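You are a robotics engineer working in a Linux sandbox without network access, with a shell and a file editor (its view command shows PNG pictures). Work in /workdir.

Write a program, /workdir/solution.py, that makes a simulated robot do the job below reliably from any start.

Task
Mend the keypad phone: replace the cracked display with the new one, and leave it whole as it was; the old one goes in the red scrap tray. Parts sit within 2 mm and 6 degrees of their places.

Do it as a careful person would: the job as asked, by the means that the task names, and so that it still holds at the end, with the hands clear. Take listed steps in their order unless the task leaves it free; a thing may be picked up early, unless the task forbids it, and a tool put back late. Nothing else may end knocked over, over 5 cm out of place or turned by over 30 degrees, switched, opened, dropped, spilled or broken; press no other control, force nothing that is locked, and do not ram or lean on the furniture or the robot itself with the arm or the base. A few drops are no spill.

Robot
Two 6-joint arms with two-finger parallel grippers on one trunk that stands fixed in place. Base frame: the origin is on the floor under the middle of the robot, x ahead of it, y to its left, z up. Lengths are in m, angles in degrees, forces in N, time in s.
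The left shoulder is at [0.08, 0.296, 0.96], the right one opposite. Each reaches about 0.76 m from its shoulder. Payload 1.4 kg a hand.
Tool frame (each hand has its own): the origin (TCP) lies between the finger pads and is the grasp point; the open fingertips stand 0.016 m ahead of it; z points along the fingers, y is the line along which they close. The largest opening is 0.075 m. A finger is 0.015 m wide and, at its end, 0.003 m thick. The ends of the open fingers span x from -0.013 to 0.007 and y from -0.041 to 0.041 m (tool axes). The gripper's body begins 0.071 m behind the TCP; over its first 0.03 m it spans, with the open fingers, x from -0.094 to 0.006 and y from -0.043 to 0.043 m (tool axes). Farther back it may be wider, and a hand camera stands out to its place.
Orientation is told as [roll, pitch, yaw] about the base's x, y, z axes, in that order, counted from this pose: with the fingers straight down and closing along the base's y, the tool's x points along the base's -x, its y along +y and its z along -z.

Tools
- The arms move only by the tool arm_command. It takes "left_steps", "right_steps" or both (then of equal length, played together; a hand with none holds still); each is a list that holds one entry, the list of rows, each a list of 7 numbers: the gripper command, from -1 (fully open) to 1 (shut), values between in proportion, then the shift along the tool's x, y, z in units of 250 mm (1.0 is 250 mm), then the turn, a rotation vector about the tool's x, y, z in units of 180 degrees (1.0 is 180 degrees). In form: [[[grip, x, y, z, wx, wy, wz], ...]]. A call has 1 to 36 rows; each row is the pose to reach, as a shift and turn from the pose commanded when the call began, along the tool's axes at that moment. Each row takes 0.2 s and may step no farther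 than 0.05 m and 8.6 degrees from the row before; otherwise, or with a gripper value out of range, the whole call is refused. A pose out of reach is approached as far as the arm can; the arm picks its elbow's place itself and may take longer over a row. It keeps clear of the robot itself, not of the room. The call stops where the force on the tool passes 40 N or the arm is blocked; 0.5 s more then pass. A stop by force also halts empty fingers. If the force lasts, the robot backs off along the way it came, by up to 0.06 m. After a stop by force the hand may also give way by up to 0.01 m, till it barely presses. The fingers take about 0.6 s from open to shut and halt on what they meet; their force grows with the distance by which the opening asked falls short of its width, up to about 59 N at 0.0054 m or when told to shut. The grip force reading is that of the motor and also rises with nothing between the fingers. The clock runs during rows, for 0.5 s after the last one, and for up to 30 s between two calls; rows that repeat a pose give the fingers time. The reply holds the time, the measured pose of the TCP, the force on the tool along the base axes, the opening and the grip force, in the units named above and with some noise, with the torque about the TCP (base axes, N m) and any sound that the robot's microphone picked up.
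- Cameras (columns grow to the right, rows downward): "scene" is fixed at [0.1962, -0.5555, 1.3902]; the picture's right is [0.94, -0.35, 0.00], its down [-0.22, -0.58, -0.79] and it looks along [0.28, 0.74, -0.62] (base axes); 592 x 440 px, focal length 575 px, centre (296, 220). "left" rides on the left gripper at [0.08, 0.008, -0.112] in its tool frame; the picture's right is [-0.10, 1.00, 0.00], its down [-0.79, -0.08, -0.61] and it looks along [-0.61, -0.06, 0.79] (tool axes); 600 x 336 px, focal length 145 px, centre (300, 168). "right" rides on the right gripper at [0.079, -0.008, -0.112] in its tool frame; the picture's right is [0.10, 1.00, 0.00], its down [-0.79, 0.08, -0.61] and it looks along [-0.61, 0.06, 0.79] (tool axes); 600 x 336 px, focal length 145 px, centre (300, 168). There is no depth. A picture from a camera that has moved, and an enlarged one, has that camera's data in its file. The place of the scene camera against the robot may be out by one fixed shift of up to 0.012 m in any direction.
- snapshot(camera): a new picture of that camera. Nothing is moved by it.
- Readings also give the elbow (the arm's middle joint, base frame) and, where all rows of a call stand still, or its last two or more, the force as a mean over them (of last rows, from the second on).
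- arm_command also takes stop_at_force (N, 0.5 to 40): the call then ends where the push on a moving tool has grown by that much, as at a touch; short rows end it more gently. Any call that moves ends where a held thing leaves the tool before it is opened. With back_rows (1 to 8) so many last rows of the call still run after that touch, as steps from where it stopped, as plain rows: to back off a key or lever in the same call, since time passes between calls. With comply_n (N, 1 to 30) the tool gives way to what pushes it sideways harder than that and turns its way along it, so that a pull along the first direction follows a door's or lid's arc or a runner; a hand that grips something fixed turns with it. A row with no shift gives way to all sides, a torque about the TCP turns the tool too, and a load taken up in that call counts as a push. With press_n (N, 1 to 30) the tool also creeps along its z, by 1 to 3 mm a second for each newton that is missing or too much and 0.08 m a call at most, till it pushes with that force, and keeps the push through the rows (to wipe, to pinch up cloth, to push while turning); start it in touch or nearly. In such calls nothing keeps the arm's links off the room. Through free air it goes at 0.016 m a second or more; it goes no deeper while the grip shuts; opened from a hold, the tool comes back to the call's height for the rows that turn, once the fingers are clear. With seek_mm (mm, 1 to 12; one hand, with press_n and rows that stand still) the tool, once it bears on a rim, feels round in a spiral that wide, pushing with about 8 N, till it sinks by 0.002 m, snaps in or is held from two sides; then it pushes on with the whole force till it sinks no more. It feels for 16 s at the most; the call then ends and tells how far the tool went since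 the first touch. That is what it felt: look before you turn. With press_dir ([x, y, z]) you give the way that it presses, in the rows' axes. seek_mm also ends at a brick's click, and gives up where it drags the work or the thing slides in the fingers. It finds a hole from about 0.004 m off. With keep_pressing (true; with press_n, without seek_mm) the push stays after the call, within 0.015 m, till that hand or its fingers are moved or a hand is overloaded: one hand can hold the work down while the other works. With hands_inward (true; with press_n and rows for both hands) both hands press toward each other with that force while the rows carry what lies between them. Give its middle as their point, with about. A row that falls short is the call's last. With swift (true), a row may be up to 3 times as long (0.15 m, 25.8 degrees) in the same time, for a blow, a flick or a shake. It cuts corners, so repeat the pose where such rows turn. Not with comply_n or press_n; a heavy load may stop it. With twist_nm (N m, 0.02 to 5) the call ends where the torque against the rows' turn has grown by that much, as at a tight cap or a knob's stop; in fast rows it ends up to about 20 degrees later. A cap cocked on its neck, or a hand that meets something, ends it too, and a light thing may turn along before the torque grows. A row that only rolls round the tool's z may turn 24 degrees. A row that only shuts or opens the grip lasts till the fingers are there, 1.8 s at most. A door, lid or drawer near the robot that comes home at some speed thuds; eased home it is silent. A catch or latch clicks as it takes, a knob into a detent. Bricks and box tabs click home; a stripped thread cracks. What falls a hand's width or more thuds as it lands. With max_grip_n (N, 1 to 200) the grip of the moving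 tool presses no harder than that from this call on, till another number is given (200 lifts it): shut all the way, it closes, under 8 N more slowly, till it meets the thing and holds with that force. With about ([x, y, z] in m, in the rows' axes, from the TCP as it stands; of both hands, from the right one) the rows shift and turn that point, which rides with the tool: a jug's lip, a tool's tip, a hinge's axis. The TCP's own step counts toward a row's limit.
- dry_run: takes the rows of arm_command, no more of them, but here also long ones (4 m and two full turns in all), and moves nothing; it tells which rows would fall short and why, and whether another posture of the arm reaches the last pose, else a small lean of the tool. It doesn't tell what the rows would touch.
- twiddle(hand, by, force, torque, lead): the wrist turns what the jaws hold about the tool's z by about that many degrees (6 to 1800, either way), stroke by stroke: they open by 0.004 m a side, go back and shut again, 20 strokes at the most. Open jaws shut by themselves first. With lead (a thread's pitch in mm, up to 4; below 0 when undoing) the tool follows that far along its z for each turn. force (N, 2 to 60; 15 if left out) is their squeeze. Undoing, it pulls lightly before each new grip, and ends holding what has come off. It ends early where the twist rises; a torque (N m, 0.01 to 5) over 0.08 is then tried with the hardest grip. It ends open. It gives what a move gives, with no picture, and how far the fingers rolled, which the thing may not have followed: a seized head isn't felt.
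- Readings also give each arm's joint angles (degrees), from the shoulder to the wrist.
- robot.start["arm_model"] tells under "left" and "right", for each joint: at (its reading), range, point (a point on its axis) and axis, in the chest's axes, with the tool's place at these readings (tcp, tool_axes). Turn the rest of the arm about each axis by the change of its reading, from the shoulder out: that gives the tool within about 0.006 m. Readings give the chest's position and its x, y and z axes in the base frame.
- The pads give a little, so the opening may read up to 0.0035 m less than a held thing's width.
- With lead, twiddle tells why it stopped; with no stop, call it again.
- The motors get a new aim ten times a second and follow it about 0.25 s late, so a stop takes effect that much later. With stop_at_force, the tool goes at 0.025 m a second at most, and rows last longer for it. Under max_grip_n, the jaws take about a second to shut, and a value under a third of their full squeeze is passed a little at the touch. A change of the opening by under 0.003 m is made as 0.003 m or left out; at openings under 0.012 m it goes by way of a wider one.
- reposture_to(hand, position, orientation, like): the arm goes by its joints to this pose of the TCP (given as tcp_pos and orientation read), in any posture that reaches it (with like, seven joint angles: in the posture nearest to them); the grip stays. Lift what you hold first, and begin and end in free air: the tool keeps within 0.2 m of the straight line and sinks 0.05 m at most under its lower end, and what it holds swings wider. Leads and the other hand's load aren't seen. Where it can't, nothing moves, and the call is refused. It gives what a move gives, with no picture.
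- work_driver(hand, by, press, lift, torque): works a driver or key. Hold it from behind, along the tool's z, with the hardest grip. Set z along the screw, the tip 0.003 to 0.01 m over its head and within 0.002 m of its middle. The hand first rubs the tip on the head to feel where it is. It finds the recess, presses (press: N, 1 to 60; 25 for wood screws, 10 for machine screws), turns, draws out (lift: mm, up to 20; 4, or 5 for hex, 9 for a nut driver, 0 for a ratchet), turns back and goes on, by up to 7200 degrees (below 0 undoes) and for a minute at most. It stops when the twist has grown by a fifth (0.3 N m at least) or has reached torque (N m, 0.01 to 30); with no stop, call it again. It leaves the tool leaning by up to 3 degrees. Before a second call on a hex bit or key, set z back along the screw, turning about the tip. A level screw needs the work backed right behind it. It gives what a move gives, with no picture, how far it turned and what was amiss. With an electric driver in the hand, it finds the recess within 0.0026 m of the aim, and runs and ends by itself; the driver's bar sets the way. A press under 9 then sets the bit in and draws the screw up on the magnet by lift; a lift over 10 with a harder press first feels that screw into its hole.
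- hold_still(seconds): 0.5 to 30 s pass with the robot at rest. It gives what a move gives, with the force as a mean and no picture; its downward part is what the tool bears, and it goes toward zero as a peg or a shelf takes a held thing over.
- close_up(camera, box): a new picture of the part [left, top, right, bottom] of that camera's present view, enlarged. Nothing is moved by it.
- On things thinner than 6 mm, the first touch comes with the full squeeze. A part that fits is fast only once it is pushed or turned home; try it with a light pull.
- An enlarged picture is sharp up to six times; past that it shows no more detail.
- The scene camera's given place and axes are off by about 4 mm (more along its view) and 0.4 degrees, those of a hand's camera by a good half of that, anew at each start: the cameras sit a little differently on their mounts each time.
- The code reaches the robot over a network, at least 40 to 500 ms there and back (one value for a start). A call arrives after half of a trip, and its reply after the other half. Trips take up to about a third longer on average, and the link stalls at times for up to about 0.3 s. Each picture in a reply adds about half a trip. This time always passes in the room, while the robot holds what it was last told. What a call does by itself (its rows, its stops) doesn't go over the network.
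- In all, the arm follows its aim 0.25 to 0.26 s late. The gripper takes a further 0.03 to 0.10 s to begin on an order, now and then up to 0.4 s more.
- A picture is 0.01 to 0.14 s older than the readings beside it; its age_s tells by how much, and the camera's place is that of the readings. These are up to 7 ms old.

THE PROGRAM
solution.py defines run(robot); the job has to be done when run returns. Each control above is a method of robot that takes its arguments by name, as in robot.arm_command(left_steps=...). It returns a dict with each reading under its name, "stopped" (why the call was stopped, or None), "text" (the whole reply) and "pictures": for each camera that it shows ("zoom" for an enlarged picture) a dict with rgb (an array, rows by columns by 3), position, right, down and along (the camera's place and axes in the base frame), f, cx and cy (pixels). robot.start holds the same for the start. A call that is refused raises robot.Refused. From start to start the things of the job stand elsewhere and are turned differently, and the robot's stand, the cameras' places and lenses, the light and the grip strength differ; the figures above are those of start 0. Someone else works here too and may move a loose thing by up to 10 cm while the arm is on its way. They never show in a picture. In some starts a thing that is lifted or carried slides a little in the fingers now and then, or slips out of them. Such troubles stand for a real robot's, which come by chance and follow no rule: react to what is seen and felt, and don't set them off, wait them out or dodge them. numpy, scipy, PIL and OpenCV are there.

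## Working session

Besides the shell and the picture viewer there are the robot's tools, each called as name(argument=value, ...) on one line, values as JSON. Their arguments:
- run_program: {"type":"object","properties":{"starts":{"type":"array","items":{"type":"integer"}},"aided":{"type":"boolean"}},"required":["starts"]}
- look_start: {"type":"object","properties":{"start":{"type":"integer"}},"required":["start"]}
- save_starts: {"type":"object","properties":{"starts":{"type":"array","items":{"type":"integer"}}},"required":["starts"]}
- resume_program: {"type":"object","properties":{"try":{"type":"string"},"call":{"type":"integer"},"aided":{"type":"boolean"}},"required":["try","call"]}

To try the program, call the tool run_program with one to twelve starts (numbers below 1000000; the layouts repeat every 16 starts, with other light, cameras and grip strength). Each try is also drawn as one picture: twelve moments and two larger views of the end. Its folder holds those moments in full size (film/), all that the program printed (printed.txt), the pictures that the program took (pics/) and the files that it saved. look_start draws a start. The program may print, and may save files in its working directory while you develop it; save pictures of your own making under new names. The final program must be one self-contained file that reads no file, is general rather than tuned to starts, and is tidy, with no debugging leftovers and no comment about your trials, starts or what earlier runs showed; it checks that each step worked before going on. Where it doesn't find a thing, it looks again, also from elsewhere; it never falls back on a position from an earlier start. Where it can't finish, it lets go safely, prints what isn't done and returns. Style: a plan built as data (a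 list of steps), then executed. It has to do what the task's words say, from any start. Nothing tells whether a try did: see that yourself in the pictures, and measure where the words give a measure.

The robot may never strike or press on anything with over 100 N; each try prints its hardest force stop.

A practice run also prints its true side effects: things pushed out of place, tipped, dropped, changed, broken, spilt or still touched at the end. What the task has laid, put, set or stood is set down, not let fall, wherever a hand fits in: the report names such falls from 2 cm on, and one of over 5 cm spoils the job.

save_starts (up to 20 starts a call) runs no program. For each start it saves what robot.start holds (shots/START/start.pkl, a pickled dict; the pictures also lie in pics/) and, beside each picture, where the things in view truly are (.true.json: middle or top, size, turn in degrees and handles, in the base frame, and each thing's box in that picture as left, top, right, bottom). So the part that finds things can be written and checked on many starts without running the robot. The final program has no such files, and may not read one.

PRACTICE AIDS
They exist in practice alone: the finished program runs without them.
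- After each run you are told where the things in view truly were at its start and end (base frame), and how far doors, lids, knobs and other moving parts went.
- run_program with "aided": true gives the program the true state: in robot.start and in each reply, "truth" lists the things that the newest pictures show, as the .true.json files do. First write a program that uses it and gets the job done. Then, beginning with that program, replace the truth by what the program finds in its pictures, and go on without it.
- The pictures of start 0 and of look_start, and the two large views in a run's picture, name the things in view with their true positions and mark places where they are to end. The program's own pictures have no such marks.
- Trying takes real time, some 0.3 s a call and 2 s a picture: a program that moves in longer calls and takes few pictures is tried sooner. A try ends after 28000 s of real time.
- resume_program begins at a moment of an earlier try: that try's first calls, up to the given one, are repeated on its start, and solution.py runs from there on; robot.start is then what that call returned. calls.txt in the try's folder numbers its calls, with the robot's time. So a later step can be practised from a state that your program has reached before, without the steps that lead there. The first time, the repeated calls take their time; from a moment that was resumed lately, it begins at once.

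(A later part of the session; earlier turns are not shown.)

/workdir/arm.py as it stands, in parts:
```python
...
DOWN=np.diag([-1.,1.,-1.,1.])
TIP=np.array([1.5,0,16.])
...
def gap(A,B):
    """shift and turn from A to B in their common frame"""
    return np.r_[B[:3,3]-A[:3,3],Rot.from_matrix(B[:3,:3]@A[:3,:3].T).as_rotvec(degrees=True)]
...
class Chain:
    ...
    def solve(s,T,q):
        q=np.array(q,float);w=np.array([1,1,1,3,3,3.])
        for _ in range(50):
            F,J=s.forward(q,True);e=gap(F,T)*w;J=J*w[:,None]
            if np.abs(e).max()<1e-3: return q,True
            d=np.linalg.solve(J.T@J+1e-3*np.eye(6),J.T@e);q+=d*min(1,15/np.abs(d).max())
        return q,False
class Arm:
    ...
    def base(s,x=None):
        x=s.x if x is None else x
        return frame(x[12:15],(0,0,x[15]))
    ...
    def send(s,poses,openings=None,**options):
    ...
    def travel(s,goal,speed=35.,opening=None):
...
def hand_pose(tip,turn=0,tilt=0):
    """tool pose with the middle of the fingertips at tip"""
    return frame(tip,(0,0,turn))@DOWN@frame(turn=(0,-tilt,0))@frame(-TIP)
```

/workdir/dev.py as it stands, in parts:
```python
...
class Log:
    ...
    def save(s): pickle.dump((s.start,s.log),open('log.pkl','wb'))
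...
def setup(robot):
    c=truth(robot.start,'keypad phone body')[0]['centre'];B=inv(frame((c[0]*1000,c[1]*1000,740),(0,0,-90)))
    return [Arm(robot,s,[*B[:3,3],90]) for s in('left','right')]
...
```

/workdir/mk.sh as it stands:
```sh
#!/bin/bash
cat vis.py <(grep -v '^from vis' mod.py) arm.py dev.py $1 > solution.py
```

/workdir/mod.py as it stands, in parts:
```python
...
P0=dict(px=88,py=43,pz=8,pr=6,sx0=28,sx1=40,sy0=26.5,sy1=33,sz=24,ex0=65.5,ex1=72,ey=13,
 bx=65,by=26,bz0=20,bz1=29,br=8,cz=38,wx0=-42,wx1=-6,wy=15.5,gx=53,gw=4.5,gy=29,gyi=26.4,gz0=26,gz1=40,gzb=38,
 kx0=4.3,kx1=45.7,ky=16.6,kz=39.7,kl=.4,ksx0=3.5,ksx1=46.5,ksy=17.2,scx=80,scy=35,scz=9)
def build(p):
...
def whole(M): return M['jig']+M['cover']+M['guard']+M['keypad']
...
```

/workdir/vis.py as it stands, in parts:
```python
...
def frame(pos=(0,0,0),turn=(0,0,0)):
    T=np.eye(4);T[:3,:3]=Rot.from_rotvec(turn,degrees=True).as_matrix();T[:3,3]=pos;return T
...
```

```bash
cd /workdir; head -c 5000 runs/008_start11/printed.txt
```

```text
eye [  79.78    8.35 -107.46  -28.49  -31.32   91.66] 0.9324324324324325
0.8987654320987655 [-10.88   2.38  -4.11  -2.38   3.36  -0.61] [  -0.15    0.46    0.89    2.58    1.4    -0.42    0.15   -0.      0.      0.      0.     -0.     33.78 -437.71 -736.49   89.48]
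travel 0.8868552412645591 [-0.97  0.26 -1.76 -0.33  0.14 -0.11] [-0.45 -1.71 -5.65 -0.71  0.66  0.04]
55 pred [ 0.62  1.1   2.54  0.01  0.21 -0.36] seen [ 0.53  0.46  3.18  0.02  0.22 -0.34] 0.89 [-0.39 -1.1   1.12 -1.61 -0.6  -0.26]
55 pred [-0.99 -0.28 -2.11  0.28 -0.11 -0.05] seen [-1.94 -0.56 -2.18  0.18  0.01  0.04] 0.9 [-0.33 -0.72 -0.07 -0.36 -0.63  0.56]
55 pred [-0.58 -1.64 -0.65 -0.3   0.12  0.32] seen [-1.42 -2.66 -0.67 -0.45  0.2   0.39] 0.9 [ 0.16  1.25 -0.83  0.63 -0.5   0.14]
55 pred [ 1.2   0.54 -2.38 -0.04 -0.   -0.1 ] seen [ 0.21 -0.29 -2.93 -0.22  0.1  -0.04] 0.88 [ 0.15  0.72 -0.42 -0.54 -0.48 -0.32]
55 pred [ 0.28 -1.52 -1.03 -0.41  0.42 -0.26] seen [-0.74 -1.78 -1.51 -0.48  0.41 -0.13] 0.89 [-0.13 -1.53  0.68 -0.    0.4  -0.25]
55 pred [-0.68 -0.11  0.57  0.26  0.03  0.13] seen [-0.81 -1.07  0.81  0.15 -0.05  0.16] 0.89 [-0.27 -0.97 -0.02 -0.16  0.2   0.16]
55 pred [ 0.19 -0.33 -0.55  0.1  -0.1  -0.05] seen [-0.63 -0.81 -0.64  0.03 -0.01  0.06] 0.89 [-0.29  1.12 -1.    0.68 -0.56 -0.39]
48 pred [-1.08 -2.39 -4.2  -0.56  0.29 -0.17] seen [-2.18 -3.55 -5.   -0.72  0.42 -0.1 ] 0.91 [-0.18  0.68 -0.12 -0.29 -0.41 -0.22]
48 pred [-0.08  0.24  0.08 -0.23  0.27  0.  ] seen [-1.24 -0.53 -0.64 -0.35  0.36  0.09] 0.91 [-0.08 -1.51 -0.22 -0.14  0.35  0.29]
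48 pred [-0.04  1.67  1.57 -0.02 -0.01  0.2 ] seen [-0.05  0.92  1.89 -0.01  0.01  0.24] 0.89 [ 0.19 -1.51  0.71 -0.79 -0.6   0.11]
travel 0.9444444444444444 [-0.64 -0.07 -0.82 -0.1   0.12  0.  ] [-0.19 -0.06 -2.71 -0.18 -0.62 -0.09]
55 pred [ 0.04  0.19 -0.8  -0.18 -0.06 -0.2 ] seen [ 0.05 -1.46 -2.08 -0.3   0.07 -0.23] 0.95 [ 0.18  0.62  0.55 -0.61  0.55  0.46]
55 pred [ 1.06  1.19  0.83  0.28 -0.24 -0.07] seen [ 1.25  0.72  0.77  0.27 -0.22 -0.07] 0.94 [-0.13 -1.45 -0.32 -0.34  0.47  0.46]
55 pred [ 0.87 -0.29  1.4   0.04 -0.09 -0.03] seen [-0.03 -0.12  1.28  0.03  0.05  0.12] 0.95 [-0.25  0.8  -0.12 -0.09  0.43  0.32]
55 pred [-0.82 -0.53 -1.2  -0.05  0.01 -0.16] seen [-2.13 -1.2  -2.73 -0.22  0.23 -0.13] 0.95 [-0.17  0.83  0.25 -0.51 -0.53 -0.03]
55 pred [-0.13  0.93 -0.33 -0.15  0.01 -0.02] seen [-0.41  0.06 -0.9  -0.25  0.14 -0.07] 0.93 [ 0.34  0.5   0.32 -0.37 -0.38  0.64]
55 pred [ 0.48 -1.03  1.22  0.05  0.05 -0.01] seen [ 0.85 -2.44  1.48  0.01  0.04 -0.04] 0.95 [ 0.15 -1.16  0.15 -0.54  0.36  0.37]
55 pred [ 1.39 -2.36  1.34  0.02 -0.06 -0.2 ] seen [ 0.4  -2.86  0.94 -0.07  0.04 -0.05] 0.95 [-0.47  1.28 -0.51 -0.01 -0.52 -0.31]
48 pred [-0.97  0.1  -0.92 -0.33  0.24  0.22] seen [-1.79 -0.36 -1.76 -0.42  0.34  0.28] 0.94 [-0.26  0.72 -0.24 -1.04 -0.51 -0.34]
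48 pred [ 0.67  1.69 -0.8   0.24 -0.2   0.02] seen [ 0.73  0.51 -1.07  0.24 -0.15 -0.1 ] 0.94 [ 0.23 -1.35  0.21 -0.39 -0.49 -0.22]
48 pred [ 1.84  0.71  1.43  0.22 -0.24  0.07] seen [ 1.23  0.64  1.72  0.14 -0.16  0.1 ] 0.94 [-0.11  0.64  0.19 -0.18 -0.46  0.35]
travel 0.9424083769633508 [ 1.09  0.69  1.88  0.23 -0.27  0.07] [ 2.41  0.51  5.72  0.54 -0.25  0.22]
55 pred [ 1.15 -0.56  0.56  0.01 -0.09 -0.06] seen [ 0.77 -1.59 -0.06 -0.11 -0.14 -0.03] 0.95 [-0.33  0.93  0.25 -0.58 -0.37 -0.34]
55 pred [-0.61 -0.89 -1.03 -0.21 -0.03 -0.08] seen [-1.41 -1.96 -2.5  -0.43  0.08  0.01] 0.94 [-0.24  0.85 -0.38  0.02  0.63 -0.19]
55 pred [ 1.18  1.3   3.6   0.54  0.   -0.09] seen [ 1.25  0.43  3.66  0.48  0.06 -0.14] 0.94 [ 0.05 -1.05  0.   -0.2   0.27  0.32]
55 pred [ 0.89  1.6   1.72  0.39 -0.32 -0.07] seen [ 0.05  0.8   0.72  0.26 -0.21  0.03] 0.94 [-0.27  1.07  0.35 -0.35 -0.45 -0.17]
55 pred [ 0.13  0.87  0.59  0.33  0.02 -0.12] seen [-0.84 -0.8  -1.61 -0.09  0.22 -0.09] 0.95 [ 0.14  0.86 -0.1  -0.02  0.31 -0.11]
55 pred [ 0.31 -0.69 -1.13 -0.1   0.09  0.24] seen [-0.25 -0.54 -0.61 -0.08  0.07  0.39] 0.95 [-0.19 -1.39 -0.19  0.15 -0.52 -0.04]
55 pred [ 1.7  -0.07  1.04  0.13 -0.33 -0.06] seen [ 1.18 -0.14  1.56  0.09 -0.36  0.02] 0.95 [-0.05 -1.12 -0.19  0.24 -0.21 -0.24]
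48 pred [-0.37 -0.62 -2.39 -0.28 -0.    0.01] seen [-0.85 -2.01 -3.55 -0.45  0.08  0.06] 0.95 [-0.1   0.68  0.24 -0.35  0.43 -0.26]
48 pred [-0.74  0.9   0.78  0.26  0.07 -0.12] seen [-0.9   0.11  0.79  0.16  0.12 -0.13] 0.94 [ 0.15 -1.16 -0.26  0.22  0.27  0.01]
48 pred [ 0.39  0.06  0.97  0.1  -0.21 -0.19] seen [ 0.48 -1.07  0.56 -0.02 -0.14 -0.19] 0.94 [ 0.08  1.03 -0.47  0.37 -0.23  0.31]
travel 0.9494799405646359 [-1.54 -0.82 -1.23 -0.21  0.24  0.06] [-0.9  -2.21 -0.67 -0.29  0.07 -0.06]
55 pred [ 0.66 -1.35  1.64 -0.2  -0.08 -0.13] seen [-0.66 -2.13  0.44 -0.37  0.12  0.02] 0.95 [ 0.02  1.19  0.39 -0.86  0.53  0.24]
55 pred [ 1.51  0.09 -0.87 -0.16  0.02 -0.15] seen [ 0.53 -0.37 -2.23 -0.26  0.16  0.  ] 0.94 [-0.08  0.6   0.19 -0.93  0.53 -0.14]
55 pred [ 0.3   0.38 -0.76  0.32 -0.17  0.04] seen [ 0.04 -0.48 -1.01  0.21 -0.06  0.02] 0.95 [-0.06 -1.
```

```bash
cd /workdir; sed -i '/s.moved(s.chain.solve(pic.pose/d' arm.py; cat > e2.py <<'EOF'
def run(robot):
    robot=Log(robot);L,R=setup(robot);W=whole(build(P0))
    R.travel(R.base()@frame((250,-350,960))@DOWN)
    L.travel(hand_pose((-20,-30,150),0,15))
    L.travel(hand_pose((0,0,80),0,15))
    C0=L.cmd.copy();q0=L.qc.copy();F=L.chain.forward;rng=np.random.default_rng(0)
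    def up(C,h): return frame((0,0,h))@C
    def vert(n,h=15): return lambda C,q:[up(C,h/2),up(C,h),up(C,h),up(C,h)]+[up(C,h*(1-k/n)) for k in range(1,n+1)]
    def diag(n,b): 
        b=np.array(b,float)
        return lambda C,q:[F(q+b/2),F(q+b),F(q+b),F(q+b)]+[F(q+b*(1-k/n)) for k in range(1,n+1)]
    def dith(n,a,per=2,end=0.):
        a=np.array(a,float)
        return lambda C,q:[F(q+a*(end+(1-end)*(1-k/n))*(-1)**(k//per)) for k in range(n)]+[C]
    prof=dict(v5=vert(5),v15=vert(15),v1=vert(1),v30=vert(6,30),d6=diag(6,[1.5,-4,-3,4,2,2]),d2=diag(2,[1.5,-4,-3,4,2,2]),d20=diag(20,[1.5,-4,-3,4,2,2]),
       z2=dith(24,[.6,-1.8,-1,1.4,1,1]),z1=dith(24,[.8,-2.4,-1.4,1.9,1.4,1.4],1),z3=dith(35,[.5,-1.5,-.8,1.2,.8,.8],2,.4))
    for name,f in prof.items():
        E=[];D=[];Q=[]
        for k in range(13):
            d=rng.uniform(-1.5,1.5,3);C=frame(d)@C0;q=L.chain.solve(C,q0)[0]
            L.send(f(C,q));e=gap(C@frame(TIP),F(L.q)@frame(TIP))
            if k: E.append(e);D.append(d);Q.append(q-L.q)
        E=np.array(E);print(name,'mean',E.mean(0)[:3],'sd',E.std(0),'lag',np.mean(Q,0),np.std(Q,0))
    robot.save()
EOF
./mk.sh e2.py
```

```text
(no output)
```

run_program(starts=[11,3], aided=true)

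```text
start 11: the program ran to its end; ended at 530 s after 133 calls; force stops 0; side effects: none; picture: runs/009_start11/film.png
truly, at the start (base frame, m): new display middle [0.344, 0.187, 0.755], turned -89.0 degrees; keypad middle [0.45, 0.01, 0.775], turned -90.0 degrees; keypad phone body middle [0.45, 0.035, 0.766], turned -90.0 degrees; steel retainer middle [0.45, 0.055, 0.772], turned -90.0 degrees; blue front cover middle [0.45, 0.035, 0.774], turned -90.0 degrees; yellow guard middle [0.45, 0.088, 0.773], turned -90.0 degrees; yellow guard middle [0.45, -0.018, 0.773], turned -90.0 degrees; cracked display middle [0.45, 0.059, 0.771], turned -90.0 degrees; red scrap tray inside top [0.47, -0.265, 0.744], turned -90.0 degrees; display rest board middle [0.344, 0.187, 0.746], turned -93.0 degrees; red scrap tray middle [0.47, -0.265, 0.751], turned -90.0 degrees; phone repair leaflet middle [0.628, 0.09, 0.873], turned -84.0 degrees
truly, at the end (base frame, m): new display middle [0.344, 0.187, 0.755], turned -89.0 degrees; keypad middle [0.45, 0.01, 0.775], turned -90.0 degrees; keypad phone body middle [0.45, 0.035, 0.766], turned -90.0 degrees; steel retainer middle [0.45, 0.055, 0.772], turned -90.0 degrees; blue front cover middle [0.45, 0.035, 0.774], turned -90.0 degrees; yellow guard middle [0.45, 0.088, 0.773], turned -90.0 degrees; yellow guard middle [0.45, -0.018, 0.773], turned -90.0 degrees; cracked display middle [0.45, 0.059, 0.771], turned -90.0 degrees; red scrap tray inside top [0.47, -0.265, 0.744], turned -90.0 degrees; phone repair leaflet middle [0.628, 0.09, 0.873], turned -84.0 degrees; display rest board middle [0.344, 0.187, 0.746], turned -93.0 degrees; aluminium plunger middle [0.346, -0.591, 0.781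], turned -90.0 degrees; red scrap tray middle [0.47, -0.265, 0.751], turned -90.0 degrees; aluminium plunger middle [0.402, -0.591, 0.781], turned -90.0 degrees; aluminium plunger middle [0.346, -0.643, 0.781], turned -90.0 degrees; green cartridge middle [0.458, -0.591, 0.789], turned -90.0 degrees
v5 mean [ 0.76 -1.15  6.34] sd [0.84 0.7  2.14 0.17 0.25 0.04] lag [-0.1   0.41  0.72 -0.83 -0.09  0.03] [0.05 0.27 0.23 0.14 0.03 0.07]
v15 mean [ 0.56 -0.73  4.79] sd [0.98 0.66 2.42 0.18 0.29 0.07] lag [-0.06  0.19  0.78 -0.87 -0.07  0.05] [0.02 0.27 0.25 0.18 0.04 0.07]
v1 mean [ 1.48 -1.36  5.46] sd [1.27 1.04 2.85 0.19 0.31 0.08] lag [-0.07  0.23  0.85 -0.72 -0.09 -0.02] [0.09 0.27 0.35 0.23 0.04 0.08]
v30 mean [ 1.21 -0.74  6.07] sd [1.04 0.96 2.21 0.16 0.24 0.04] lag [-0.02  0.3   0.86 -0.91 -0.07  0.02] [0.09 0.22 0.33 0.16 0.05 0.07]
d6 mean [ 0.93 -0.73  7.78] sd [0.79 0.93 0.92 0.13 0.16 0.1 ] lag [-0.27  0.85  0.26 -0.47 -0.72 -0.34] [0.08 0.15 0.33 0.21 0.13 0.1 ]
d2 mean [ 2.16 -1.48 10.18] sd [0.77 1.12 1.94 0.23 0.28 0.09] lag [-0.2   1.03  0.48 -0.52 -0.55 -0.33] [0.15 0.43 0.57 0.43 0.12 0.19]
d20 mean [ 1.04 -0.94  7.97] sd [0.76 0.36 0.8  0.12 0.14 0.09] lag [-0.27  0.96  0.09 -0.28 -0.69 -0.37] [0.09 0.21 0.33 0.24 0.12 0.11]
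z2 mean [-0.67  0.69 -1.56] sd [0.84 0.28 1.84 0.12 0.16 0.11] lag [ 0.01 -0.15 -0.09 -0.01 -0.03 -0.03] [0.05 0.16 0.25 0.2  0.07 0.11]
z1 mean [-0.42  0.3  -1.06] sd [0.81 1.02 1.73 0.12 0.15 0.1 ] lag [ 0.   -0.05 -0.15  0.1   0.    0.01] [0.07 0.14 0.34 0.25 0.05 0.12]
z3 mean [-0.3   0.59 -1.06] sd [0.81 0.96 1.97 0.11 0.21 0.07] lag [ 0.03 -0.03 -0.19  0.13 -0.03 -0.03] [0.07 0.17 0.26 0.22 0.08 0.09]

start 3: the program ran to its end; ended at 539 s after 133 calls; force stops 0; side effects: none; picture: runs/009_start3/film.png
truly, at the start (base frame, m): new display middle [0.274, 0.233, 0.755], turned -69.0 degrees; keypad middle [0.4, 0.01, 0.775], turned -90.0 degrees; keypad phone body middle [0.4, 0.035, 0.766], turned -90.0 degrees; steel retainer middle [0.4, 0.055, 0.772], turned -90.0 degrees; blue front cover middle [0.4, 0.035, 0.774], turned -90.0 degrees; yellow guard middle [0.4, 0.088, 0.773], turned -90.0 degrees; yellow guard middle [0.4, -0.018, 0.773], turned -90.0 degrees; cracked display middle [0.4, 0.059, 0.771], turned -90.0 degrees; red scrap tray inside top [0.42, -0.265, 0.744], turned -90.0 degrees; display rest board middle [0.274, 0.233, 0.746], turned -73.0 degrees; phone repair leaflet middle [0.557, 0.075, 0.873], turned -89.0 degrees; red scrap tray middle [0.42, -0.265, 0.751], turned -90.0 degrees
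truly, at the end (base frame, m): new display middle [0.274, 0.233, 0.755], turned -69.0 degrees; keypad middle [0.4, 0.01, 0.775], turned -90.0 degrees; keypad phone body middle [0.4, 0.035, 0.766], turned -90.0 degrees; steel retainer middle [0.4, 0.055, 0.772], turned -90.0 degrees; blue front cover middle [0.4, 0.035, 0.774], turned -90.0 degrees; yellow guard middle [0.4, 0.088, 0.773], turned -90.0 degrees; yellow guard middle [0.4, -0.018, 0.773], turned -90.0 degrees; cracked display middle [0.4, 0.059, 0.771], turned -90.0 degrees; red scrap tray inside top [0.42, -0.265, 0.744], turned -90.0 degrees; phone repair leaflet middle [0.557, 0.075, 0.873], turned -89.0 degrees; display rest board middle [0.274, 0.233, 0.746], turned -73.0 degrees; red scrap tray middle [0.42, -0.265, 0.751], turned -90.0 degrees; aluminium plunger middle [0.296, -0.591, 0.781], turned -90.0 degrees; aluminium plunger middle [0.352, -0.591, 0.781], turned -90.0 degrees; green cartridge middle [0.408, -0.591, 0.789], turned -90.0 degrees; aluminium plunger middle [0.296, -0.643, 0.781], turned -90.0 degrees
v5 mean [-0.01 -0.94  4.74] sd [1.11 0.88 2.07 0.2  0.24 0.05] lag [-0.16  0.43  0.41 -0.64 -0.17 -0.21] [0.06 0.23 0.24 0.14 0.03 0.08]
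v15 mean [ 0.55 -0.37  4.94] sd [0.75 0.67 1.87 0.17 0.21 0.06] lag [-0.05  0.43  0.46 -0.7  -0.15 -0.08] [0.05 0.21 0.15 0.12 0.03 0.09]
v1 mean [ 2.05 -1.59  5.47] sd [0.75 0.94 1.88 0.17 0.19 0.06] lag [-0.06  0.4   0.62 -0.45 -0.15 -0.12] [0.08 0.2  0.17 0.13 0.03 0.08]
v30 mean [ 1.67 -1.02  8.15] sd [0.4  0.32 0.57 0.05 0.07 0.07] lag [-0.03  0.9   0.4  -0.59 -0.14 -0.07] [0.05 0.11 0.2  0.18 0.03 0.09]
d6 mean [ 1.13 -0.75  7.47] sd [0.64 0.5  0.94 0.14 0.14 0.11] lag [-0.24  0.8   0.42 -0.64 -0.65 -0.42] [0.07 0.17 0.24 0.27 0.07 0.13]
d2 mean [ 1.06 -1.59  7.61] sd [0.97 0.77 1.52 0.13 0.13 0.12] lag [-0.26  0.83  0.4  -0.53 -0.48 -0.46] [0.12 0.21 0.3  0.3  0.12 0.17]
d20 mean [ 0.97 -0.88  7.07] sd [0.22 0.45 0.63 0.11 0.1  0.12] lag [-0.27  0.83  0.27 -0.47 -0.66 -0.43] [0.06 0.16 0.19 0.14 0.09 0.13]
z2 mean [-0.71  0.37 -0.63] sd [0.79 0.6  0.91 0.16 0.17 0.05] lag [-0.02 -0.01 -0.14  0.01  0.    0.04] [0.06 0.11 0.15 0.23 0.08 0.06]
z1 mean [-1.16  0.83 -1.95] sd [0.67 0.49 1.48 0.11 0.14 0.09] lag [ 0.   -0.11 -0.27  0.11  0.02  0.04] [0.05 0.16 0.21 0.18 0.09 0.11]
z3 mean [-0.91  0.45 -1.68] sd [0.94 0.75 1.29 0.12 0.17 0.11] lag [-0.03 -0.08 -0.27  0.19 -0.    0.01] [0.07 0.07 0.26 0.26 0.11 0.11]
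```

```bash
cd /workdir && ls -la && cat mk.sh && wc -l *.py
```

```text
total 51036
drwxr-xr-x  6 agent agent     4096 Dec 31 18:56 .
drwxr-xr-x 22 root  root      4096 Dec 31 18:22 ..
-rw-r--r--  1 agent agent  5930970 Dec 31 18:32 all_scene.png
-rw-r--r--  1 agent agent      532 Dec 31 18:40 an1.py
-rw-r--r--  1 agent agent     1828 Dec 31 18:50 an2.py
-rw-r--r--  1 agent agent     6575 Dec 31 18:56 arm.py
-rw-r--r--  1 agent agent     1904 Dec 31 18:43 ba.py
-rw-r--r--  1 agent agent     1856 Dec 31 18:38 base.py
-rw-r--r--  1 agent agent     1538 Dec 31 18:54 dev.py
-rw-r--r--  1 agent agent      767 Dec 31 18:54 e1.py
-rw-r--r--  1 agent agent     1421 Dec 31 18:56 e2.py
-rw-r--r--  1 agent agent 45368571 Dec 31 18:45 fing.pkl
-rw-r--r--  1 agent agent     1187 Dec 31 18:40 kin.py
-rw-r--r--  1 agent agent   716977 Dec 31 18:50 m.png
-rw-r--r--  1 agent agent    85044 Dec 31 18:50 m2.png
-rwxr-xr-x  1 agent agent       84 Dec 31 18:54 mk.sh
-rw-r--r--  1 agent agent     3799 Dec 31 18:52 mod.py
-rw-r--r--  1 agent agent      542 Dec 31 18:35 mont.py
drwxr-xr-x  2 agent agent     4096 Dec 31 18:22 pics
-rw-r--r--  1 agent agent     2051 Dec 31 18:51 reach.py
drwxr-xr-x 13 agent agent     4096 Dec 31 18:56 runs
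drwxr-xr-x 18 agent agent     4096 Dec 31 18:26 shots
-rw-r--r--  1 agent agent    21181 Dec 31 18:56 solution.py
drwxr-xr-x  3 agent agent     4096 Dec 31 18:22 start0
-rw-r--r--  1 agent agent     1125 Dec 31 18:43 t1.py
-rw-r--r--  1 agent agent      509 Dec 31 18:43 t2.py
-rw-r--r--  1 agent agent     1464 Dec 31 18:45 t3.py
-rw-r--r--  1 agent agent      806 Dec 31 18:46 t4.py
-rw-r--r--  1 agent agent     1594 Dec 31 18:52 t5.py
-rw-r--r--  1 agent agent     5073 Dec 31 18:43 views.pkl
-rw-r--r--  1 agent agent     7866 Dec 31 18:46 vis.py
-rw-r--r--  1 agent agent     1657 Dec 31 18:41 vt.py
#!/bin/bash
cat vis.py <(grep -v '^from vis' mod.py) arm.py dev.py $1 > solution.py
   15 an1.py
   35 an2.py
  118 arm.py
   31 ba.py
   40 base.py
   28 dev.py
   15 e1.py
   24 e2.py
   27 kin.py
   59 mod.py
   13 mont.py
   40 reach.py
  367 solution.py
   18 t1.py
   11 t2.py
   30 t3.py
   13 t4.py
   29 t5.py
  139 vis.py
   29 vt.py
 1081 total
```

```bash
cd /workdir && cat vis.py mod.py
```

```text
import numpy as np, cv2
from scipy.spatial import ConvexHull
from scipy.spatial.transform import Rotation as Rot
from scipy.ndimage import gaussian_filter1d

COLOURS = dict(table=(165,135,100), plate=(180,185,200), plate_side=(115,105,100), orange=(170,80,45), orange_side=(125,55,30),
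    black=(35,35,38), blue=(55,75,135), blue_side=(40,55,105), yellow=(205,160,40), yellow_side=(160,120,25),
    white=(215,215,220), white_side=(165,165,165), red=(190,60,55), red_side=(140,35,30), green=(70,160,90), glass=(55,55,60),
    steel=(160,162,168), steel_side=(110,110,112), board=(45,100,75), teal=(10,135,180), teal_side=(10,95,130), finger=(50,50,52), label=(140,143,150),
    unknown=(0,0,0))
NAMES=list(COLOURS)
PALETTE=np.array([COLOURS[n] for n in NAMES],float)
FEATURE=np.array([[.3,.3,.3],[.9,-.9,0],[.55,.55,-1.1]])

def frame(pos=(0,0,0),turn=(0,0,0)):
    T=np.eye(4);T[:3,:3]=Rot.from_rotvec(turn,degrees=True).as_matrix();T[:3,3]=pos;return T
def inv(T): return np.linalg.inv(T)
def apply(T,X): return X@T[:3,:3].T+T[:3,3]
def twist(T): return np.r_[T[:3,3],Rot.from_matrix(T[:3,:3]).as_rotvec(degrees=True)]

def ring(x0,x1,y0,y1,z,r):
    pts=[]
    for k,(x,y,sx,sy) in enumerate([(x1,y1,-1,-1),(x0,y1,1,-1),(x0,y0,1,1),(x1,y0,-1,1)]):
        for a in (np.radians(90*k+np.linspace(0,90,5)) if r[k] else [0]):
            pts.append([x+sx*r[k]+r[k]*np.cos(a),y+sy*r[k]+r[k]*np.sin(a),z])
    return np.array(pts)
class Solid:
    """An upright prism with rounded corners."""
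    def __init__(s,x0,x1,y0,y1,z0,z1,colour,r=0.,side=None,edges='tbv',top=None):
        if np.isscalar(r): r=[r]*4
        x0,x1=sorted([x0,x1]);y0,y1=sorted([y0,y1])
        lo=ring(x0,x1,y0,y1,z0,r);hi=ring(*((*sorted(top[:2]),*sorted(top[2:])) if top else (x0,x1,y0,y1)),z1,r)
        n=np.cross(np.roll(lo,-1,0)-lo,hi-lo);n/=np.linalg.norm(n,axis=1)[:,None]+1e-12
        s.planes=np.vstack([[0,0,1,-z1],[0,0,-1,z0],np.c_[n,-(n*lo).sum(1)]])
        kinds=dict(t=(hi,np.roll(hi,-1,0)),b=(lo,np.roll(lo,-1,0)),v=(lo,hi))
        s.edges=np.concatenate([np.stack(kinds[k],1) for k in edges]) if edges else np.zeros((0,2,3))
        side=side or (colour+'_side' if colour+'_side' in COLOURS else colour)
        s.paint=np.array([NAMES.index(colour)]+[NAMES.index(side)]*(len(s.planes)-1))
        s.corners=np.vstack([lo,hi])

def cast(scene,rays):
    """scene: list of (solids, pose in camera). Gives depth and paint for each ray (z=1)."""
    depth=np.full(len(rays),np.inf);paint=np.full(len(rays),NAMES.index('unknown'))
    for solids,T in scene:
        o=inv(T)[:3,3];d=rays@T[:3,:3]
        for s in solids:
            c=apply(T,s.corners)
            if c[:,2].min()>1:
                q=c[:,:2]/c[:,2:];idx=np.nonzero(((rays[:,:2]>=q.min(0))&(rays[:,:2]<=q.max(0))).all(1))[0]
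                if not len(idx): continue
            else: idx=np.arange(len(rays))
            den=d[idx]@s.planes[:,:3].T;den[den==0]=1e-12
            t=-(s.planes[:,:3]@o+s.planes[:,3])/den
            tin=np.where(den<0,t,-np.inf);face=tin.argmax(1);tin=tin.max(1)
            hit=(tin<=np.where(den>0,t,np.inf).min(1))&(tin>0)&(tin<depth[idx])
            depth[idx[hit]]=tin[hit];paint[idx[hit]]=s.paint[face[hit]]
    return depth,paint

class Picture:
    def __init__(s,p):
        s.rgb=p['rgb'];s.f=p['f'];s.c=np.array([p['cx'],p['cy']])-.5
        s.pose=np.eye(4);s.pose[:3,:3]=Rot.from_matrix(np.array([p['right'],p['down'],p['along']]).T).as_matrix();s.pose[:3,3]=np.array(p['position'])*1000
        im=s.rgb.astype(np.float32);s.size=np.array(im.shape[1::-1])
        s.feat=cv2.GaussianBlur(im,(0,0),.7)@FEATURE.T.astype(np.float32)
    def project(s,X): return s.c+s.f*X[...,:2]/X[...,2:]
    def rays(s,uv): return np.c_[(uv-s.c)/s.f,np.ones(len(uv))]
    def inside(s,uv,m=3): return ((uv>m)&(uv<s.size-1-m)).all(-1)
    def sample(s,im,uv):
        uv=uv.astype(np.float32);return cv2.remap(im,uv[...,0],uv[...,1],cv2.INTER_LINEAR,borderMode=cv2.BORDER_REPLICATE)

def edge_points(pic,solids,T,others,gap=5,width=2.):
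    """Visible points on colour borders: place, direction, expected contrast"""
    E=np.concatenate([s.edges for s in solids])
    C=apply(T,E);C[...,2]=np.maximum(C[...,2],20)
    L=np.linalg.norm(np.diff(pic.project(C),axis=1)[:,0],axis=1)
    count=np.minimum(np.round(L/gap).astype(int),150)
    k=np.repeat(np.arange(len(E)),count);t=np.concatenate([(np.arange(n)+.5)/n for n in count if n]+[[]])
    X=E[k,0]+(E[k,1]-E[k,0])*t[:,None];D=E[k,1]-E[k,0];D/=np.linalg.norm(D,axis=1)[:,None]
    uv,n=normals(pic,T,X,D);z=apply(T,X)[:,2]
    ok=pic.inside(uv)&(z>20);X,D,uv,n,z,k,t=X[ok],D[ok],uv[ok],n[ok],z[ok],k[ok],t[ok]
    offs=np.array([-width,-.05,.05,width])
    depth,paint=cast([(solids,T)]+others,pic.rays((uv[None]+offs[:,None,None]*n).reshape(-1,2)))
    depth=depth.reshape(4,-1);paint=paint.reshape(4,-1)
    a,b=PALETTE[paint[0]],PALETTE[paint[3]]
    want=(b-a)@FEATURE.T
    ok=(np.minimum(depth[1],depth[2])>z-.4)&(paint[0]==paint[1])&(paint[2]==paint[3])&(np.linalg.norm(want,axis=1)>25)
    ok&=(paint!=NAMES.index('unknown')).all(0)
    return dict(X=X[ok],D=D[ok],want=want[ok],k=k[ok],t=t[ok],paint=paint[1:3,ok].T)
def normals(pic,T,X,D):
    uv=pic.project(apply(T,X));d=pic.project(apply(T,X+.01*D))-uv
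    return uv,np.c_[-d[:,1],d[:,0]]/(np.linalg.norm(d,axis=1)[:,None]+1e-12)
def match(pic,uv,n,want,reach):
    """Offset along each normal to the best step of the expected kind, and its strength"""
    t=np.arange(-reach-1,reach+1.01,.5)
    tang=np.c_[n[:,1],-n[:,0]]
    P=uv[:,None]+t[None,:,None]*n[:,None]
    prof=sum(pic.sample(pic.feat,P+k*tang[:,None]) for k in(-1.5,0,1.5))/3
    g=prof[:,2:]-prof[:,:-2];t=t[1:-1]
    size=np.linalg.norm(want,axis=1)
    r=np.einsum('ntc,nc->nt',g,want/size[:,None])
    cos=r/(np.linalg.norm(g,axis=2)+1e-6)
    peak=np.zeros_like(r,bool);peak[:,1:-1]=(r[:,1:-1]>=r[:,:-2])&(r[:,1:-1]>r[:,2:])
    good=np.where(peak&(cos>.6),np.minimum(r/(size[:,None]*.2),1+.1*r/(size[:,None]*.2)),0)
    i=np.clip((good*np.exp(-.5*(t/reach)**2)).argmax(1),1,len(t)-2);j=np.arange(len(i))
    a,b,c=r[j,i-1],r[j,i],r[j,i+1]
    off=t[i]+.25*np.clip((a-c)/np.minimum(a-2*b+c,-1e-6),-1,1)
    w=np.clip(good[j,i],0,1);w[(w<.15)|(b<2)]=0
    return off,w
def jacobian(pic,T,X,n):
    """pixels along n per mm and degree of a move in the thing's own frame"""
    C=apply(T,X);g=np.c_[n,-(n*C[:,:2]).sum(1)/C[:,2]]*(pic.f/C[:,2:])@T[:3,:3]
    return np.c_[g,np.cross(X,g)*np.pi/180]
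def fit(pic,solids,T,others=(),sigma=(20,20,20,10,10,10),reaches=(12,8,5,3,2,2),prior=None):
    prior=T if prior is None else prior
    W=np.diag(1/np.array(sigma,float)**2)
    for reach in reaches:
        e=edge_points(pic,solids,T,[(s,T if P is None else P) for s,P in others])
        if len(e['X'])<10: return T,0,None,e
        uv,n=normals(pic,T,e['X'],e['D']);off,w=match(pic,uv,n,e['want'],reach)
        goal=uv+off[:,None]*n
        for _ in range(4):
            r=((goal-pic.project(apply(T,e['X'])))*n).sum(1);J=jacobian(pic,T,e['X'],n)
            ww=w/(1+(r/(reach/3))**2)**2/4
            H=J.T@(J*ww[:,None])+W
            x=np.linalg.solve(H,J.T@(ww*r)+W@twist(inv(T)@prior))
            T=T@frame(x[:3],x[3:])
    e.update(goal=goal,n=n,w=w,r=r)
    return T,np.mean((w>0)&(np.abs(r)<1.2)),H,e
def draw(pic,T,e,s=2):
    im=cv2.resize(pic.rgb,None,fx=s,fy=s,interpolation=cv2.INTER_CUBIC)
    uv=pic.project(apply(T,e['X']))
    for i,p in enumerate(uv):
        ok='w' not in e or (e['w'][i]>0 and abs(e['r'][i])<1.2)
        cv2.circle(im,tuple(np.round(((p+.5)*s-.5)*8).astype(int)),8,(0,255,0) if ok else (255,0,255),-1,cv2.LINE_AA,3)
    return im
def render(pic,scene):
    u,v=np.meshgrid(np.arange(pic.size[0]),np.arange(pic.size[1]))
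    d,p=cast(scene,pic.rays(np.c_[u.ravel(),v.ravel()].astype(float)))
    return PALETTE[p].reshape(*u.shape,3).astype(np.uint8)
from vis import *
P0=dict(px=88,py=43,pz=8,pr=6,sx0=28,sx1=40,sy0=26.5,sy1=33,sz=24,ex0=65.5,ex1=72,ey=13,
 bx=65,by=26,bz0=20,bz1=29,br=8,cz=38,wx0=-42,wx1=-6,wy=15.5,gx=53,gw=4.5,gy=29,gyi=26.4,gz0=26,gz1=40,gzb=38,
 kx0=4.3,kx1=45.7,ky=16.6,kz=39.7,kl=.4,ksx0=3.5,ksx1=46.5,ksy=17.2,scx=80,scy=35,scz=9)
def build(p):
    g=type('G',(),p)
    M={}
    M['table']=[Solid(-600,600,-600,600,-5,0,'table',edges='')]
    J=[Solid(-g.px,g.px,-g.py,g.py,0,g.pz,'plate',g.pr,edges='t')]
    for a in(-1,1):
        for b in(-1,1):
            J.append(Solid(*sorted([a*g.sx0,a*g.sx1]),*sorted([b*g.sy0,b*g.sy1]),g.pz,g.sz,'orange'))
        J.append(Solid(*sorted([a*g.ex0,a*g.ex1]),-g.ey,g.ey,g.pz,g.sz,'orange'))
    J.append(Solid(-55,55,-16,16,g.pz,g.bz0,'unknown',edges=''))
    J.append(Solid(-g.bx,g.bx,-g.by,g.by,g.bz0,g.bz1,'black',g.br))
    M['jig']=J
    z0,z1=g.bz1,g.cz
    M['cover']=[Solid(-g.bx,g.wx0,-g.by,g.by,z0,z1,'blue',[0,g.br,g.br,0]),Solid(g.wx1,g.bx,-g.by,g.by,z0,z1,'blue',[g.br,0,0,g.br]),
        Solid(g.wx0,g.wx1,g.wy,g.by,z0,z1,'blue'),Solid(g.wx0,g.wx1,-g.by,-g.wy,z0,z1,'blue'),Solid(g.wx0,g.wx1,-g.wy,g.wy,z0,z1-2,'glass',edges='')]
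    M['guard']=[]
    for a in(-1,1):
        x0,x1=a*g.gx-g.gw,a*g.gx+g.gw
        M['guard']+=[Solid(x0,x1,-g.gy,g.gy,g.gzb,g.gz1,'yellow'),Solid(x0,x1,g.gyi,g.gy,g.gz0,g.gzb,'yellow'),Solid(x0,x1,-g.gy,-g.gyi,g.gz0,g.gzb,'yellow')]
    K=[Solid(g.ksx0,g.ksx1,-g.ksy,g.ksy,31,g.kz-.02,'black')]
    xs=np.linspace(g.kx0-g.kl,g.kx1+g.kl,6);ys=np.linspace(-g.ky-g.kl,g.ky+g.kl,4)
    for i in range(5):
        for j in range(3):
            K.append(Solid(xs[i]+g.kl,xs[i+1]-g.kl,ys[j]+g.kl,ys[j+1]-g.kl,g.kz-.02,g.kz,{(0,0):'green',(0,2):'red'}.get((i,j),'white'),edges='t'))
    M['keypad']=K
    return M
def whole(M): return M['jig']+M['cover']+M['guard']+M['keypad']
def coarse(pic,solids,T,others,span=20,step=1.5,yaws=(0,),blur=2):
    e=edge_points(pic,solids,T,[(s,T if P is None else P) for s,P in others],gap=9)
    f=cv2.GaussianBlur(pic.feat,(0,0),blur)
    G=np.dstack([cv2.Sobel(f,-1,1,0),cv2.Sobel(f,-1,0,1)])/8
    G=G/(np.linalg.norm(G,axis=2,keepdims=True)+4)
    best=(-1,None)
    g=np.arange(-span,span+.01,step);S=np.stack([*np.meshgrid(g,g),0*np.meshgrid(g,g)[0]],-1).reshape(-1,3)
    for y in yaws:
        Ty=T@frame(turn=(0,0,y));uv,n=normals(pic,Ty,e['X'],e['D']);w=e['want']/np.linalg.norm(e['want'],axis=1)[:,None]
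        k=np.c_[n[:,:1]*w,n[:,1:]*w].astype(np.float32)
        uv=np.round(pic.project(apply(Ty,e['X'])[None]+(S@T[:3,:3].T)[:,None])).astype(int)
        ins=pic.inside(uv);uv[~ins]=0
        sc=(np.maximum(np.einsum('snc,nc->sn',G[uv[...,1],uv[...,0]],k),0)**2*ins).mean(1)
        i=sc.argmax()
        if sc[i]>best[0]: best=(sc[i],T@frame(S[i],(0,0,y)))
    return best
F0=dict(f0=7,b0=-3.5,t0=3,z0=16,z1=1.5,f1=8,b1=-16,t1=5.5,z2=-6,f2=8.5,b2=-21.5,t2=7,f3=11,b3=-48,t3=25,i3=0,dw=0)
def fingers(p,w):
    L=[(p['z0'],p['f0'],p['b0'],0,p['t0']),(p['z1'],p['f1'],p['b1'],0,p['t1']),(p['z2'],p['f2'],p['b2'],0,p['t2']),(-45,p['f3'],p['b3'],p['i3'],p['t3'])]
    S=[];h=w/2+p['dw']
    for s in(-1,1):
        for a,b in zip(L[:-1],L[1:]):
            S.append(Solid(b[2],b[1],s*(h+b[3]),s*(h+b[4]),b[0],a[0],'finger',top=(a[2],a[1],s*(h+a[3]),s*(h+a[4])),edges='tv'))
    return S
BACK=[([Solid(-5000,5000,-5000,5000,1000,1001,'table',edges='')],np.eye(4))]

P0.update(px=88,py=43,pz=8,pr=6,sx0=28,sx1=40,sy0=27.6,sy1=33.25,sz=23.66,ex0=67,ex1=72.35,ey=13,bx=64.9,by=25.9,bz0=20.6,bz1=29,br=7,cz=36.8,wx0=-41.3,wx1=-6.7,wy=15,gx=53,gw=4.5,gy=28.95,gyi=26.2,gz0=26.3,gz1=40,gzb=38,kx0=4.6,kx1=45.4,ky=16.35,kz=39.8,kl=.5,ksx0=3.6,ksx1=46.4,ksy=17.4)
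F0.update(f0=7,b0=-4,t0=2.75,z0=16,z1=1.8,f1=7,b1=-16.9,t1=5.26,z2=-11.5,f2=7.1,b2=-24.4,t2=7.55,f3=7.2,b3=-44.5,t3=21.4,i3=.3,dw=.05)
```

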